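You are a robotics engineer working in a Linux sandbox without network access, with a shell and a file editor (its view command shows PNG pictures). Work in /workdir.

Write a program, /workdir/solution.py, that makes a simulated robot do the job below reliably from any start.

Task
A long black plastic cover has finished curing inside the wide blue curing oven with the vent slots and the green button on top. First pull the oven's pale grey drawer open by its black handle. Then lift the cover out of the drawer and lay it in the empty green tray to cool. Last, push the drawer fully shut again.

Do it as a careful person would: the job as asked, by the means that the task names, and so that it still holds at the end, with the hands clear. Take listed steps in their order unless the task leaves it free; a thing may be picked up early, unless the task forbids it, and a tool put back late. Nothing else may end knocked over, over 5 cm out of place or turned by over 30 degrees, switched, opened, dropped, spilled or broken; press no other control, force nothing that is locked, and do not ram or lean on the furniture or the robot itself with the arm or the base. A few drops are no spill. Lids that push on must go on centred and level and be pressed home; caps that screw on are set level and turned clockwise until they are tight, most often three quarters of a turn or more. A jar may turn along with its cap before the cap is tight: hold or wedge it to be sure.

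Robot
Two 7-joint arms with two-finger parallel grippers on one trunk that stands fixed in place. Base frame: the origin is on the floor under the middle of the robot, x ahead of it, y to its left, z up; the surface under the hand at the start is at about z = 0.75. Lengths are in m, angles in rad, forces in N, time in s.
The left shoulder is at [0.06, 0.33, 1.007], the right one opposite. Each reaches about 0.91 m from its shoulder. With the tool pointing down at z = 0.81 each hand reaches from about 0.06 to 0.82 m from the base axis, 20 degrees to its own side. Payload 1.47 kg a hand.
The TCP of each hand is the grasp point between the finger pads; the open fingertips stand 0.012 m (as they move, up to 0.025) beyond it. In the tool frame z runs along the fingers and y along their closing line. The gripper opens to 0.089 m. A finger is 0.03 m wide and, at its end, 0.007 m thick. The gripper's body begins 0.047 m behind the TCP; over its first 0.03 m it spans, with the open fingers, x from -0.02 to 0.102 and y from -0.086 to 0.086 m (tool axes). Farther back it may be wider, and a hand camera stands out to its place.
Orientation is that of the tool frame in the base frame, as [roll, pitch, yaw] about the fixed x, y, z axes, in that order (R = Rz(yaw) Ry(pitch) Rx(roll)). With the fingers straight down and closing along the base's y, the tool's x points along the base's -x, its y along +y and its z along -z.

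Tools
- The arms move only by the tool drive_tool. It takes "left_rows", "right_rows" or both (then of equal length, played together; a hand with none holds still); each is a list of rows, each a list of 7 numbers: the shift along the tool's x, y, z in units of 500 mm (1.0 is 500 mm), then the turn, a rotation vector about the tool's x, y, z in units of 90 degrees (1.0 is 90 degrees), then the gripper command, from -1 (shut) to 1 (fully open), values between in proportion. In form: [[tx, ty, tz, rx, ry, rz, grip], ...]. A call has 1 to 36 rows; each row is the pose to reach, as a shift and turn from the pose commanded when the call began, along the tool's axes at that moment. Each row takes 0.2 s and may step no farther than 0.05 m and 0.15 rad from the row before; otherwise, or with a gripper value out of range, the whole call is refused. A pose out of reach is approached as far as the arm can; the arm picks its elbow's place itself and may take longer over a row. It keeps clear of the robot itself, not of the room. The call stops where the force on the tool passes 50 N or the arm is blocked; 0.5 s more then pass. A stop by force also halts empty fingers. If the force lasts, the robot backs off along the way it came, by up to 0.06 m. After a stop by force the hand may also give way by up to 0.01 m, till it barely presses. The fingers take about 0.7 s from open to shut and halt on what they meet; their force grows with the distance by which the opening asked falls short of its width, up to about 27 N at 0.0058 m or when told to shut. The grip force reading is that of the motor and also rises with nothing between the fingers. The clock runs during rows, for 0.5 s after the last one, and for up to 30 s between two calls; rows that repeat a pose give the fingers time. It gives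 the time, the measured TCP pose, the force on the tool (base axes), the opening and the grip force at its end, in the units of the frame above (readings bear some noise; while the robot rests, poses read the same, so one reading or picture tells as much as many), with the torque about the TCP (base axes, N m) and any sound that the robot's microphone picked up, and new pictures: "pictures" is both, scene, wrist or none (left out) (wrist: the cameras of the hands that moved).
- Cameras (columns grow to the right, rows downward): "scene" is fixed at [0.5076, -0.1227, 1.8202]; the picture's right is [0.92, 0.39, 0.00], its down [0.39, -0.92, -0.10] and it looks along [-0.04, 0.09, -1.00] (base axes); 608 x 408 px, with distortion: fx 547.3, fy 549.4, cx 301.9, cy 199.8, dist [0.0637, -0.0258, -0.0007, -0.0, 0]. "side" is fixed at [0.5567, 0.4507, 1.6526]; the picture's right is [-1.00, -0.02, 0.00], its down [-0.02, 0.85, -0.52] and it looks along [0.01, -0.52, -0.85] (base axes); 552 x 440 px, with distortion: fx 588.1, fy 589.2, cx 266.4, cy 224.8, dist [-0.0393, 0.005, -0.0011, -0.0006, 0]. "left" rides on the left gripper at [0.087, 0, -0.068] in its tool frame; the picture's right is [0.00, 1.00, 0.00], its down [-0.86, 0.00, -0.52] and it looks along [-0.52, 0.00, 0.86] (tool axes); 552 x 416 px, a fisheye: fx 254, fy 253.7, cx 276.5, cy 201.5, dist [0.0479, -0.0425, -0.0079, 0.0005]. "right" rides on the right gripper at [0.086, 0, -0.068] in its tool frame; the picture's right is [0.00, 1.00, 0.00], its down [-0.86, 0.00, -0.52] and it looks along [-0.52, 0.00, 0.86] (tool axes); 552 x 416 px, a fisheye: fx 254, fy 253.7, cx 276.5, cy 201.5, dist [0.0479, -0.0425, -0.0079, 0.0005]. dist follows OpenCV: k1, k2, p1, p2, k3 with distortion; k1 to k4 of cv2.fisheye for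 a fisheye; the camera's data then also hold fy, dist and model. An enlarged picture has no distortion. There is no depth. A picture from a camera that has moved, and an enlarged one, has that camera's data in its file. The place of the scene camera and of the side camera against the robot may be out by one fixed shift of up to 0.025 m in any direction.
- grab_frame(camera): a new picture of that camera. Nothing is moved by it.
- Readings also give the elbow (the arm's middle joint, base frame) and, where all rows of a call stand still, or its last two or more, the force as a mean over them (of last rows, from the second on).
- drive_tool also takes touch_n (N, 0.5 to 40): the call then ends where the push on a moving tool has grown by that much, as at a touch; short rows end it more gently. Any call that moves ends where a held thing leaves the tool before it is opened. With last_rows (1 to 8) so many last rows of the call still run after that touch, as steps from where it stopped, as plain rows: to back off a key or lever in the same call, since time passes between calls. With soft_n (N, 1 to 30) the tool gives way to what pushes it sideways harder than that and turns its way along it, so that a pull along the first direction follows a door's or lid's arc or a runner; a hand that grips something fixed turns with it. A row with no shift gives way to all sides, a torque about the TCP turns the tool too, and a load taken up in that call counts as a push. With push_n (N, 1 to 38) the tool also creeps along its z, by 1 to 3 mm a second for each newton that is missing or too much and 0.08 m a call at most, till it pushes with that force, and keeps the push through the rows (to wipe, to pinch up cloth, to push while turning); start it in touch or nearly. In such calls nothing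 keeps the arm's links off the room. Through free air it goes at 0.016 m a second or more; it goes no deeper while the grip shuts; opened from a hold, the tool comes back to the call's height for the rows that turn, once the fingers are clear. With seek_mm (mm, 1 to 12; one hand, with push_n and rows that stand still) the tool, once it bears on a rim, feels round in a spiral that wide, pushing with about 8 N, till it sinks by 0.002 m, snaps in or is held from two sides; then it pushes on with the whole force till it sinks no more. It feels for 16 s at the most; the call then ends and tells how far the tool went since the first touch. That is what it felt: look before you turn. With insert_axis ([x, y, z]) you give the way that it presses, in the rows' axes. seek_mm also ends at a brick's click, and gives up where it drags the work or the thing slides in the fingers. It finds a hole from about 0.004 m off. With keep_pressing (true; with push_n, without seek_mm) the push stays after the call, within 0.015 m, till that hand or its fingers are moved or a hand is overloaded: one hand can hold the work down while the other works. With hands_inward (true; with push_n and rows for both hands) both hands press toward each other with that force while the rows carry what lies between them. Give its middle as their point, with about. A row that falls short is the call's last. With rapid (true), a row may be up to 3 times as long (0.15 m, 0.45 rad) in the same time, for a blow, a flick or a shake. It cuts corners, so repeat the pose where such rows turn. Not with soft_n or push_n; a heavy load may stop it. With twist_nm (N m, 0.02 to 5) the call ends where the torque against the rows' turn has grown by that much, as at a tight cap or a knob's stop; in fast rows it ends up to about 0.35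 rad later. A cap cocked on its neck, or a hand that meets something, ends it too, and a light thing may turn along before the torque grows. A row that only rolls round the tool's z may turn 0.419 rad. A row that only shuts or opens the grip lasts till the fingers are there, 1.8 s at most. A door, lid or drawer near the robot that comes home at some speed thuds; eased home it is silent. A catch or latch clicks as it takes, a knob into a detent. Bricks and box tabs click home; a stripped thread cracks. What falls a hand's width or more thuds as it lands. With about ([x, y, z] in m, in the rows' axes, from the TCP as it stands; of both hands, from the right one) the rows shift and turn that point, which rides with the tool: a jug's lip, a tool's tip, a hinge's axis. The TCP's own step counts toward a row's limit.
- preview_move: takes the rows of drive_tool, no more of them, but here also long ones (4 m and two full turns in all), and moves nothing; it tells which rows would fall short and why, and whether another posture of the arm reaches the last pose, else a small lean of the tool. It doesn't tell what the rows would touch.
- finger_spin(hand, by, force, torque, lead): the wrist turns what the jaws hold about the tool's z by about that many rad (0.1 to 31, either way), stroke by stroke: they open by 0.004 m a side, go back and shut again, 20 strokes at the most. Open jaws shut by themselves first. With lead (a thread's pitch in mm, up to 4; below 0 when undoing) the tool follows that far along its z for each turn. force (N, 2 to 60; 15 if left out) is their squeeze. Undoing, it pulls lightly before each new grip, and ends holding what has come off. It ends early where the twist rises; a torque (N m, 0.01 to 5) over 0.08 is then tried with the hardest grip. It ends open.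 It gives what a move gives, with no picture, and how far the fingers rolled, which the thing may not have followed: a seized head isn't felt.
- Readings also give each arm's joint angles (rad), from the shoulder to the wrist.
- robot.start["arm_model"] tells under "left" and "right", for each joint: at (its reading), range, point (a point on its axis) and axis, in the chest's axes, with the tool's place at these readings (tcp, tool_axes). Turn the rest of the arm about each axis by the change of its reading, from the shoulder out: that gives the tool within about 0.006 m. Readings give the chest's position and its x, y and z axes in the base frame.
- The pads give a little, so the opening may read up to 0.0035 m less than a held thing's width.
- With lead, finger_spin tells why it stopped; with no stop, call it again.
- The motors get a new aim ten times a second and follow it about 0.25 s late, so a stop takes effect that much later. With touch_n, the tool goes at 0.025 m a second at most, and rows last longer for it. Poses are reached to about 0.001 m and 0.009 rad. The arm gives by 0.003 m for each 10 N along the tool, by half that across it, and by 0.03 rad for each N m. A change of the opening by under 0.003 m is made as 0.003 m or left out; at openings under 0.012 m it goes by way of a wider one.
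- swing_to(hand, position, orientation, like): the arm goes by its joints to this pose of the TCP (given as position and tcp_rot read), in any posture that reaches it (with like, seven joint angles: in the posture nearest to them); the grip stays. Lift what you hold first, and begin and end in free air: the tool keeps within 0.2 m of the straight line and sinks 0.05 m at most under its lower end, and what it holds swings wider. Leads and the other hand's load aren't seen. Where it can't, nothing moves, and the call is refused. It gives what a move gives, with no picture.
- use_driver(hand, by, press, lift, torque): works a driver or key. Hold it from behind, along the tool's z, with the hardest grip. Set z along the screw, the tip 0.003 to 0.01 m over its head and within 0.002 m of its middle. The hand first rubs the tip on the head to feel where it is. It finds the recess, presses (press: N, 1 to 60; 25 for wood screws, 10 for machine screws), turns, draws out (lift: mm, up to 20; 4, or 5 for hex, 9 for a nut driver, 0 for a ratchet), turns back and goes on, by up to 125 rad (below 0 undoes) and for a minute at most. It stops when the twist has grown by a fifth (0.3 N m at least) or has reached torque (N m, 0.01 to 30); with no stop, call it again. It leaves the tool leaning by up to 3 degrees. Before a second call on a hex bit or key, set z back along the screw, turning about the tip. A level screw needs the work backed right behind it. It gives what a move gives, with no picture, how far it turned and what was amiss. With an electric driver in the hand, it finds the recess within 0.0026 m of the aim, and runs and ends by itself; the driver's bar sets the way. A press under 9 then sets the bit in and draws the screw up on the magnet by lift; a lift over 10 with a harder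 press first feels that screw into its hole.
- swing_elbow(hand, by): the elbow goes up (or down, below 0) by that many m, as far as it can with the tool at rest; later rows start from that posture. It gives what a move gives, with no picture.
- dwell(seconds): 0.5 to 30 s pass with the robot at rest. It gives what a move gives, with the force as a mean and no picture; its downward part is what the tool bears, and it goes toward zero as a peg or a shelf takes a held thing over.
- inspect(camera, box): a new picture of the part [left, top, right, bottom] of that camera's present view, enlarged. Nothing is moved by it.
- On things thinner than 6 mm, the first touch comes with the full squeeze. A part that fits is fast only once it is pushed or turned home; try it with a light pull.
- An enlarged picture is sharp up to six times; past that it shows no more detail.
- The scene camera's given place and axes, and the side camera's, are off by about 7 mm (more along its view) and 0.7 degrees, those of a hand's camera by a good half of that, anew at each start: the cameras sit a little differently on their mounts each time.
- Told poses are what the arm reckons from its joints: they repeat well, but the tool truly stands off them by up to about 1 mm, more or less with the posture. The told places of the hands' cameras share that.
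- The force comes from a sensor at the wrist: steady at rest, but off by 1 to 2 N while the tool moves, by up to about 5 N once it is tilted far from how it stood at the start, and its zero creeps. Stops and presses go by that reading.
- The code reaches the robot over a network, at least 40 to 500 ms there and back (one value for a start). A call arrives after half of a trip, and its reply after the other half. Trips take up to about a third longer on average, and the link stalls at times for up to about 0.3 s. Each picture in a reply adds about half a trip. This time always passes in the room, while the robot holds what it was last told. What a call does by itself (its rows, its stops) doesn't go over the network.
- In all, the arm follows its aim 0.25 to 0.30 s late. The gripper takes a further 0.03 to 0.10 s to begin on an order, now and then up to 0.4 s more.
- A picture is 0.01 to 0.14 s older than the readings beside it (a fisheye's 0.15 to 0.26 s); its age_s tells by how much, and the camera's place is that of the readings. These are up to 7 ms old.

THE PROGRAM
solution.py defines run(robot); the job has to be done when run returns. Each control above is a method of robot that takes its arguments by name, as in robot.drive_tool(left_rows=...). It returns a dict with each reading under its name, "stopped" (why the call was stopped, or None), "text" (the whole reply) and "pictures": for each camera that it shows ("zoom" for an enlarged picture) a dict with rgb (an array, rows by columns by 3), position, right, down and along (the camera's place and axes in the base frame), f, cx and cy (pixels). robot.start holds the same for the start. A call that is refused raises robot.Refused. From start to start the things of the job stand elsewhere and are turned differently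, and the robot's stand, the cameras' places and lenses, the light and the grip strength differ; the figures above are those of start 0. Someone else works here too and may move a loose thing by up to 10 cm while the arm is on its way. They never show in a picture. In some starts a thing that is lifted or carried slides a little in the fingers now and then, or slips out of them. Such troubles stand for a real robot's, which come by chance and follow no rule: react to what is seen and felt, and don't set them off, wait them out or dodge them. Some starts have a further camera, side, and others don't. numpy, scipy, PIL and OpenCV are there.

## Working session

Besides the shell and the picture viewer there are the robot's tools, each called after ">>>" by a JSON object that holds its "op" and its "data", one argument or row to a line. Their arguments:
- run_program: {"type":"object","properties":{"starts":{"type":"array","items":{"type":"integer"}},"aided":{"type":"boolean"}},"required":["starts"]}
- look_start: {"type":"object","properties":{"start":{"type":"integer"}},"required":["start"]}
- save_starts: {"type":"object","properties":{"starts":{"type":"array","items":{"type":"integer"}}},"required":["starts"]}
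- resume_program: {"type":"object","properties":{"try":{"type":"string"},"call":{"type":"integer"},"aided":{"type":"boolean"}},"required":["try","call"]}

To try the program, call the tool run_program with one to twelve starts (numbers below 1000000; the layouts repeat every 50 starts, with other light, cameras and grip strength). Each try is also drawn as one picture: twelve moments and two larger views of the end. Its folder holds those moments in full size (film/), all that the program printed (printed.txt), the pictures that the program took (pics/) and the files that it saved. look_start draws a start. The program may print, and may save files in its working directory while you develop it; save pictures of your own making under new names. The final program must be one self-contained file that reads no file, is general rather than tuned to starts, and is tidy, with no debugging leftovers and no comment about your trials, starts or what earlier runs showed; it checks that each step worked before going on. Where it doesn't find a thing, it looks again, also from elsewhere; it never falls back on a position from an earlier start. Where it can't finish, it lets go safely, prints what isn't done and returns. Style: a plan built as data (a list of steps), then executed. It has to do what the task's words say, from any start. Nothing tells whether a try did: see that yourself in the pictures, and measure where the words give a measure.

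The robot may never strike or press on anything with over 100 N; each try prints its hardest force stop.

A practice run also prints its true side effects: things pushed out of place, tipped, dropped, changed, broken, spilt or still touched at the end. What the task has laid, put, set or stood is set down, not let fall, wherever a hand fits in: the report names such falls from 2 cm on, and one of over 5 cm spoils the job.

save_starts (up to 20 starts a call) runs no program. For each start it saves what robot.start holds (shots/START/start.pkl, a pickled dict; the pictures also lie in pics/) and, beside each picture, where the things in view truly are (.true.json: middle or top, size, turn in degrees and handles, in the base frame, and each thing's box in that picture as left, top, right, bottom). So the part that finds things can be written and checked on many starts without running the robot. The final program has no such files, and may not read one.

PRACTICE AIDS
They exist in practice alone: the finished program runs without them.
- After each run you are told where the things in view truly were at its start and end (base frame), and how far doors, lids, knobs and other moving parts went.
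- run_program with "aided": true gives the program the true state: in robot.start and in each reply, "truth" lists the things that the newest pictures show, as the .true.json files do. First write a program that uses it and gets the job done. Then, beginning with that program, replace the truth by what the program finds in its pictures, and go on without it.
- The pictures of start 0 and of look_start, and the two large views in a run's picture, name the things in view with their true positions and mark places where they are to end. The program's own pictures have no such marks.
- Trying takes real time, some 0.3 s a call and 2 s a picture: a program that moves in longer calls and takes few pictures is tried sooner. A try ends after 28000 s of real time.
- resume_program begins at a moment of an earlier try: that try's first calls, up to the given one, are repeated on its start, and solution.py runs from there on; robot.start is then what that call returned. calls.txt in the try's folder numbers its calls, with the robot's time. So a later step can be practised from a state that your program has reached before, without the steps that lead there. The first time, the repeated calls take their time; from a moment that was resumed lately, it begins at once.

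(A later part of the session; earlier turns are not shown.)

```bash
cd /workdir && sed -n 821,1224p solution.py
```

```text
class Job:
    """What is known about the bench, and the steps that work on it."""

    def __init__(self, robot):
        self.hand, self.watcher = Hand(robot, "right"), Hand(robot, "left")
        self.oven = self.tray = self.cover = self.bench = None
        self.things, self.views, self.homes = [], [], {}
        self.failed_grips = []
        self.drawn = 0.0

    # ---- looking

    def spot(self, x, y=0.0):
        """The pose of a place given in the oven's frame."""
        return np.r_[self.oven.point(x, y)[:2], self.oven.pose[2]]

    def look_down(self, x, y):
        """A view from over a place given in the oven's frame."""
        return self.hand.look_from(self.oven.point(x, y, 0.23), self.oven.axes @ OVERHEAD)

    def find_oven(self):
        hand = self.hand
        for x, y, z in OVEN_LOOKOUTS:
            hand.mount[:] = 0
            views = [hand.look_from(np.array([x, y, z]), turn(Y, 10) @ FORWARD)]
            for oven in search(views, OVEN, (x + 0.22, y, 0), (0.2, 0.24), range(-20, 21, 5), step=0.01):
                views.append(hand.look_from(oven.point(-0.09, 0, 0.17), oven.axes @ FORWARD))
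                refine(views, [oven], [oven.pose, hand.mount], ROUGH_SPANS)
                if match(views, OVEN, oven.pose[None], BENCH, 0.004)[0] > 0.6:
                    return oven, views
        raise Trouble("the oven was not found")

    def find_tray(self):
        views = self.views
        for x, y in [(-0.42, 0.1), (-0.45, 0.25), (-0.45, -0.1), (-0.45, -0.3)]:
            for tray in search(views, TRAY, self.spot(x, y), (0.16, 0.22), ALL_WAYS, step=0.014):
                return tray
            views = [self.look_down(x, y - 0.05), self.watcher.view()]
        raise Trouble("the green tray was not found")

    def note(self, found):
        """Add the found things that do not stand where another is known to be."""
        for thing in found:
            if clearances(thing.point(), [other.solid() for other in self.things]).min() > 0.015:
                self.things.append(thing)

    def fit_bench(self, views, spans):
        everything = [self.oven] + self.things
        refine(views, everything, [thing.pose for thing in everything] + [self.hand.mount], spans)

    def find_cover(self):
        """Look for the cover in the drawer, in the tray and on the things between, first where it was last."""
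        pan = self.spot((PLATE_BACK + PAN_BACK) / 2 - self.drawn)
        places = [(pan, (0.065, 0.09), [PAN_FLOOR], lookout) for lookout in ((-0.11, -0.07), (-0.15, 0.02))]
        for x, y in (self.oven.local(self.tray.point())[:2], (-0.28, 0.08), (-0.28, -0.15)):
            places.append((self.spot(x, y), (0.15, 0.16), [TRAY_FLOOR, 0.016, 0.028], (x, y - 0.07)))
        if self.cover:
            places.sort(key=lambda place: np.hypot(*(self.cover.pose - place[0])[:2]))
        views = []
        for middle, reach, feet, lookout in places:
            views = views[-1:] + [self.look_down(*lookout)]
            found = [cover for foot in feet for cover in search(views, COVER, middle, reach, ALL_WAYS, BENCH + foot)]
            if found:
                cover = max(found, key=lambda cover: match(views, COVER, cover.pose[None], cover.foot, 0.0015)[0])
                refine(views, [cover], [cover.pose])
                return cover
        raise Trouble("the cover was not found")

    def sight(self, thing, views, reach):
        """Update the thing's pose if the views show it within `reach` of where it was last known."""
        kind = thing.kind
        yaws = [yaw for yaw in range(-90, 90, 10) if abs(yaw) <= (kind.period / 2 if reach > 0.03 else 10)]
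        taken = [other.solid() for other in self.others(thing) if kind is not COVER]
        step = 0.012 if kind is TRAY else 0.007
        for found in search(views, kind, thing.pose, (reach, reach), yaws, thing.foot, step, count=3, trust=0.15):
            if (clearances(found.point(), taken) > 0.01).all():
                refine(views, [found], [found.pose])
                thing.pose = found.pose
                return True
        return False

    def find_again(self, thing):
        """Look from three sides for a thing round its last known place; it is taken to have turned least."""
        x, y, _ = self.oven.local(thing.point())
        views = [self.look_down(x + dx, y + dy) for dx, dy in ((0.03, -0.15), (-0.09, -0.03), (0, -0.05))]
        if not self.sight(thing, views, 0.14):
            raise Trouble(f"the {thing.kind.name} was not found again")
        period = np.radians(thing.kind.period)
        thing.pose[2] -= period * np.round((thing.pose[2] - self.homes[thing][2]) / period)

    def look_at_drawer(self):
        """Measure by its front plate how far the drawer stands out; unseen, it stays as it was felt."""
        oven = self.oven
        for x, y in ((-0.09, 0), (-0.13, -0.06)):
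            views = [self.hand.look_from(oven.point(x - self.drawn, y, 0.17), oven.axes @ FORWARD)]
            for plate in search(views, DRAWER, self.spot(-TRAVEL / 2), (TRAVEL / 2 + 0.01, 0), (0,), step=0.004):
                refine(views, [plate], [plate.pose])
                self.drawn = -oven.local(plate.point())[0]
                return

    # ---- what stands where

    def others(self, thing):
        return [other for other in self.things if other is not thing]

    def walls(self):
        """The oven and, with all the space in front of it, the drawer's front plate."""
        return [(self.oven, (OVEN_FRONT, -OVEN_HALF - 0.005), (OVEN_BACK, OVEN_HALF + 0.005), OVEN_TOP + 0.004),
                (self.oven, (-1, -PLATE_HALF), (PLATE_BACK - self.drawn, PLATE_HALF), PLATE_TOP + 0.001)]

    def solids(self, without, give=0.0):
        """Everything that the gripper has to keep off, but for one thing; loose things may `give` way so far."""
        drawer = [(PLATE_FRONT, PLATE_BACK, PLATE_HALF, PLATE_TOP + 0.001),
                  (-HANDLE_BAR / 2, PLATE_FRONT, HANDLE_HALF, HANDLE_Z + HANDLE_BAR / 2),
                  (PLATE_BACK, PLATE_BACK + 0.008, PAN_HALF, PAN_LIP + 0.004),
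                  (PAN_BACK - 0.008, PAN_BACK, PAN_HALF, PAN_LIP + 0.004)]
        x, y = TRAY.width / 2, TRAY.length / 2
        return (self.walls()[:1]
                + [(self.oven, (front - self.drawn, -half), (back - self.drawn, half), top) for front, back, half, top in drawer]
                + [(self.tray, (s * x - 0.006, -y), (s * x + 0.006, y), TRAY.height) for s in (-1, 1)]
                + [(self.tray, (-x, s * y - 0.006), (x, s * y + 0.006), TRAY.height) for s in (-1, 1)]
                + [thing.solid(-give) for thing in self.others(without) if thing is not self.tray])

    def is_free(self, thing, pose):
        goal = replace(thing, pose=pose)
        return clearances(goal.rim(), self.solids(thing)).min() > 0 and free_travel(self.oven, goal) > self.drawn

    def near_home(self, thing, grip=None):
        """The thing at the free place nearest to where it first stood; with a grip, the nearest that this reaches."""
        for pose in poses_round(self.homes[thing], 0.08 if grip else 0.042):
            goal = replace(thing, pose=pose)
            if (grip is None or grip.reaches(goal)) and self.is_free(thing, pose):
                return goal
        raise Trouble(f"the place for the {thing.kind.name} is not free")

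    def bed(self):
        """The cover as it is to lie in the tray."""
        return Thing(COVER, self.tray.pose.copy(), BENCH + TRAY_FLOOR)

    def in_tray(self, cover):
        corners = abs(self.tray.local(cover.corners(-0.006)))[:, :2]
        return (corners < (TRAY.width / 2 - 0.008, TRAY.length / 2 - 0.008)).all()

    # ---- handling

    def choose_grip(self, thing, goal):
        """The best grip on the thing; one at a place where the fingers have failed counts as worse."""
        options = [*straddles(thing.kind), *(pinches(COVER) if thing.kind is COVER else ())]
        options = [(cost + 12 * self.failed_grips.count(grip.place), grip) for cost, grip in options]
        for give in (0.0, 0.004, 0.008):
            grip = best_grip(options, thing, goal, self.solids(thing, give))
            if grip:
                return grip
        raise Trouble(f"no clear grip on the {thing.kind.name} is in reach")

    def take(self, thing, goal, attempt):
        """Grip a thing that is to go to `goal`, after a last look from just above; returns the grip."""
        hand, name = self.hand, thing.kind.name
        for _ in range(4):
            grip, before = self.choose_grip(thing, goal), thing.pose.copy()
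            position, axes = grip.at(thing)
            view = hand.look_from(position + HOVER * Z - 0.015 * self.oven.axes[:, 0], axes)
            if not self.sight(thing, [view], 0.014):
                raise Miss(f"the {name} is not where it was")
            if np.hypot(*(thing.pose - before)[:2]) < 0.005 and abs(thing.pose[2] - before[2]) < 0.08:
                break
        position, axes = grip.at(thing)
        position = position + (0, 0.0015, -0.0015)[attempt % 3] * axes[:, 1]
        hand.move(within_reach(position + HOVER * Z, axes), axes, grip.opening, settle=1)
        hand.move(position + 0.05 * Z, axes, step=0.02, settle=1)
        if hand.feel(position, axes) < 0.005 + 0.002 * min(attempt, 2):
            hand.move(opening=0, settle=2)
        if not hand.holds(grip.width):
            self.failed_grips.append(grip.place)
            raise Miss(f"the fingers did not get hold of the {name}")
        return grip

    def set_down(self, goal, grip, slack):
        """Lower the held thing till it rests and let go; False, still holding it, if it rests over `slack` too high."""
        hand = self.hand
        position, axes = grip.settled().at(goal)
        if hand.position[2] > position[2] + 0.05:
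            hand.carry(position + 0.045 * Z, axes, grip.width)
        short = hand.feel(position - 0.012 * Z, axes) - 0.012
        if short > 0.006 and hand.holds(grip.width):
            short = hand.feel(position - 0.012 * Z, axes, 9) - 0.012
        hand.check_hold(grip.width)
        if short > slack:
            return False
        hand.move(opening=grip.release, settle=2)
        hand.move(within_reach(np.r_[hand.position[:2], position[2] + HOVER], axes), step=0.015)
        return True

    def carry_to(self, thing, grip, goal):
        """Carry the held thing, square to the oven and low over the bench, to its goal; set it down and look at it."""
        hand, name = self.hand, thing.kind.name
        square = squared(goal, self.oven.pose[2])
        yaw = (square if grip.reaches(square) else goal).pose[2]
        carried = replace(goal, pose=np.r_[grip.pose_under(hand)[:2], yaw])
        _, route, lift = best_route(self.bench, carried, self.bench.heights(self.others(thing)), goal.pose[None, :2])
        try:
            for waypoint, step in zip(np.c_[route, (yaw, yaw, goal.pose[2])], (0.01, 0.02, 0.02)):
                position, axes = grip.settled().at(replace(goal, pose=waypoint))
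                hand.carry(position + lift * Z, axes, grip.width, step)
            if not self.set_down(goal, grip, 0.03):
                raise Miss(f"the {name} does not rest on the bench there")
        finally:
            thing.pose = grip.pose_under(hand)
        hand.move(opening=FULL_OPENING, settle=2)
        if not self.sight(thing, [hand.view()], 0.02) or apart(thing, goal) > 0.015 + 0.001 * abs(grip.heading):
            raise Miss(f"the {name} is not where it was put")

    def lift_out(self, cover, grip):
        """Raise the held cover out of the drawer, or off whatever it lies on."""
        hand = self.hand
        position, axes = grip.at(cover)
        way = [(position + 0.02 * Z, axes), (position + (BENCH + PLATE_TOP + 0.04 - cover.foot) * Z, axes)]
        if self.oven.local(cover.point())[0] > PLATE_BACK - self.drawn:
            way[1:] = way_out(cover, grip, self.oven, self.walls())
        for position, axes in way:
            hand.carry(position, axes, grip.width, 0.005, touch_n=12)

    def lay_in_tray(self, grip):
        """Carry the held cover over the tray, which the other hand's camera watches, and set it down."""
        hand = self.hand
        height = max(hand.position[2], BENCH + PLATE_TOP + 0.055)
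        for _ in range(4):
            position, axes = grip.settled().at(self.bed())
            hand.carry(within_reach(np.r_[position[:2], height], axes), axes, grip.width, 0.03)
            before = self.tray.pose.copy()
            self.sight(self.tray, [self.watcher.view()], 0.13)
            if np.hypot(*(self.tray.pose - before)[:2]) < 0.015 and self.set_down(self.bed(), grip, 0.018):
                return
            hand.rise(height)
        raise Miss("the cover does not rest on the tray's floor")

    # ---- the steps; each is told how many attempts at it have failed

    def survey(self, attempt):
        """Find the oven, the tray and the things in front of the drawer; learn both cameras' mounts."""
        hand, watcher = self.hand, self.watcher
        watcher.drive(np.array([0.38, 0.45, 1.1]), SIDELONG)
        self.oven, slanted = self.find_oven()
        self.views = [self.look_down(x, y) for x, y in BENCH_LOOKOUTS]
        views = slanted + self.views
        refine(views, [self.oven], [self.oven.pose, hand.mount], ROUGH_SPANS)
        self.tray = self.find_tray()
        self.things = [self.tray] + search(self.views, BOARD, self.spot(-0.38, -0.05), (0.14, 0.2), ALL_WAYS, step=0.012)
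        for kind in (PAD, SPONGE, BRUSH):
            self.note(search(self.views, kind, self.spot(-0.2), (0.16, 0.26), ALL_WAYS[::2]))
        self.fit_bench(views, ROUGH_SPANS)
        self.note(search(views, LAMP, self.spot(-0.2), (0.16, 0.24), range(-45, 45, 15), step=0.006, count=4))
        self.fit_bench(views, FINE_SPANS)
        self.homes = {thing: thing.pose.copy() for thing in self.things}
        self.bench = BenchMap(self.views, self.things, self.oven)
        watcher.drive(self.tray.point() + (0, 0.3, 0.33), SIDELONG, settle=2)
        refine([watcher.view()], [self.tray], [watcher.mount], ROUGH_SPANS)

    def set_aside(self, attempt, thing, pose):
        goal = replace(thing, pose=pose)
        if attempt:
            self.find_again(thing)
        if apart(thing, goal) > 0.005 + 0.002 * attempt:
            if not self.is_free(thing, pose):
                raise Trouble(f"the place for the {thing.kind.name} is not free")
            self.carry_to(thing, self.take(thing, goal, attempt), goal)

    def review(self, attempt):
        """Look again at the loose things, which the drawer may have nudged."""
        views = [self.look_down(x, y) for x, y in BENCH_LOOKOUTS[::3]]
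        for thing in self.things:
            if thing.kind.width < SPAN:
                self.sight(thing, views, 0.05)

    def put_back(self, attempt, thing):
        if attempt:
            self.find_again(thing)
        goal = self.near_home(thing)
        if apart(thing, goal) > 0.012 + 0.004 * attempt:
            grip = self.take(thing, goal, attempt)
            self.carry_to(thing, grip, self.near_home(thing, grip))
            if apart(thing, goal) > 0.02 + 0.004 * attempt:
                raise Miss(f"the {thing.kind.name} needs another grip for the rest of the way")

    def open_drawer(self, attempt):
        hand, oven = self.hand, self.oven
        room = min(free_travel(oven, thing) for thing in self.things)
        travel = min(TRAVEL + 0.02, max(room, min(WANTED_TRAVEL, room + 0.04)))
        if attempt:
            self.look_at_drawer()
        handle = oven.point(-self.drawn, 0, HANDLE_Z)
        axes = slanted_axes(oven, handle, 0.013, range(35, 61, 5))
        hand.travel(handle - 0.08 * axes[:, 2], axes, 0.028)
        hand.move(handle - 0.045 * axes[:, 2], axes, step=0.02)
        try:
            if hand.feel(handle - 0.013 * axes[:, 2], axes, 8) > 0.005:
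                raise Miss("the fingers met something on their way to the handle")
            hand.drive(opening=0, settle=3, soft_n=4)
            if not hand.holds(HANDLE_BAR):
                raise Miss("the fingers missed the handle")
            start = hand.position
            hand.feel(start - (travel - self.drawn) * oven.axes[:, 0], axes, 14 + 3 * attempt)
            self.drawn += (start - hand.position) @ oven.axes[:, 0]
            gripped = hand.holds(HANDLE_BAR)
        finally:
            hand.drive(opening=0.023, settle=1)
            hand.drive(hand.position - 0.07 * axes[:, 2], step=0.02)
        if not gripped or self.drawn < min(travel, TRAVEL) - 0.01 * (1 + attempt):
            raise Miss("the drawer did not come out far enough")

    def move_cover(self, attempt):
        hand = self.hand
        cover = self.cover = self.find_cover()
        grip = self.take(cover, self.bed(), attempt)
        try:
            self.lift_out(cover, grip)
            self.lay_in_tray(grip)
        finally:
            cover.pose = grip.pose_under(hand)
        self.cover = self.find_cover()
        if not self.sight(self.tray, [hand.view(), self.watcher.view()], 0.13):
            self.find_again(self.tray)
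        if not self.in_tray(self.cover):
            raise Miss("the cover does not lie inside the tray")

    def shut_drawer(self, attempt):
        hand, oven = self.hand, self.oven
        axes = slanted_axes(oven, oven.point(PLATE_FRONT, 0, 0.069), tip_reach(0), (45, 50))

        def against(out):
            return oven.point(PLATE_FRONT - out - 0.005, 0, 0.069) - tip_reach(0) * axes[:, 2]

        self.look_at_drawer()
        hand.travel(against(self.drawn + 0.025) + 0.04 * Z, axes, 0)
        hand.move(against(self.drawn + 0.012), axes, step=0.015)
        short = hand.feel(against(0.014), axes, 12 + 3 * attempt)
        if short < 0.005:
            short = hand.feel(against(-0.014), axes, 12 + 3 * attempt, step=0.0015) - 0.028
        felt = self.drawn = max(0, short + 0.014)
        hand.move(hand.position - 0.04 * oven.axes[:, 0] + 0.05 * Z, step=0.02)
        self.look_at_drawer()
        if max(felt, self.drawn) > 0.005:
            raise Miss("the drawer is not fully shut")

    def withdraw(self, attempt):
        self.hand.travel(np.array([0.45, -0.3, 1.03]), DOWN, FULL_OPENING)


# ---------------------------------------------------------------- the plan

@dataclass
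class Step:
    """One step of the plan; where it is `vital` and fails, the steps after it are left undone."""
    text: str
    action: object
    arguments: tuple = ()
    vital: bool = False
    attempts: int = 7


def make_plan(job):
    moves = make_room(job.bench, job.things, job.oven)
    aside = [Step(f"set the {thing.kind.name} aside", job.set_aside, (thing, pose)) for thing, pose in moves]
    back = [Step(f"put the {thing.kind.name} back", job.put_back, (thing,)) for thing, _ in reversed(moves)]
    review = [Step("look again at the things by the drawer", job.review, attempts=2)] if moves else []
    return [*aside,
            Step("pull the drawer open", job.open_drawer, vital=True, attempts=4),
            Step("lay the cover in the green tray", job.move_cover, vital=True),
            Step("push the drawer shut", job.shut_drawer, attempts=4),
            *review,
            *back,
            Step("take the hand clear", job.withdraw)]


def perform(job, step):
    """Try a step till it has worked; after a failed attempt the hand is empty and clear."""
    for attempt in range(step.attempts):
        try:
            step.action(attempt, *step.arguments)
            return True
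        except (Trouble, ValueError, job.hand.robot.Refused) as trouble:
            print(f"{step.text}: {trouble}")
            job.hand.let_go()
            if not isinstance(trouble, Miss):
                break
    return False


def execute(job, plan):
    for index, step in enumerate(plan):
        if not perform(job, step):
            for undone in plan[index:] if step.vital else [step]:
                print("Not done:", undone.text)
            if step.vital:
                return


def run(robot):
    job = Job(robot)
    if perform(job, Step("look over the bench", job.survey, attempts=2)):
        execute(job, make_plan(job))
    else:
        print("Not done: the drawer was not opened and the cover was not moved")
```

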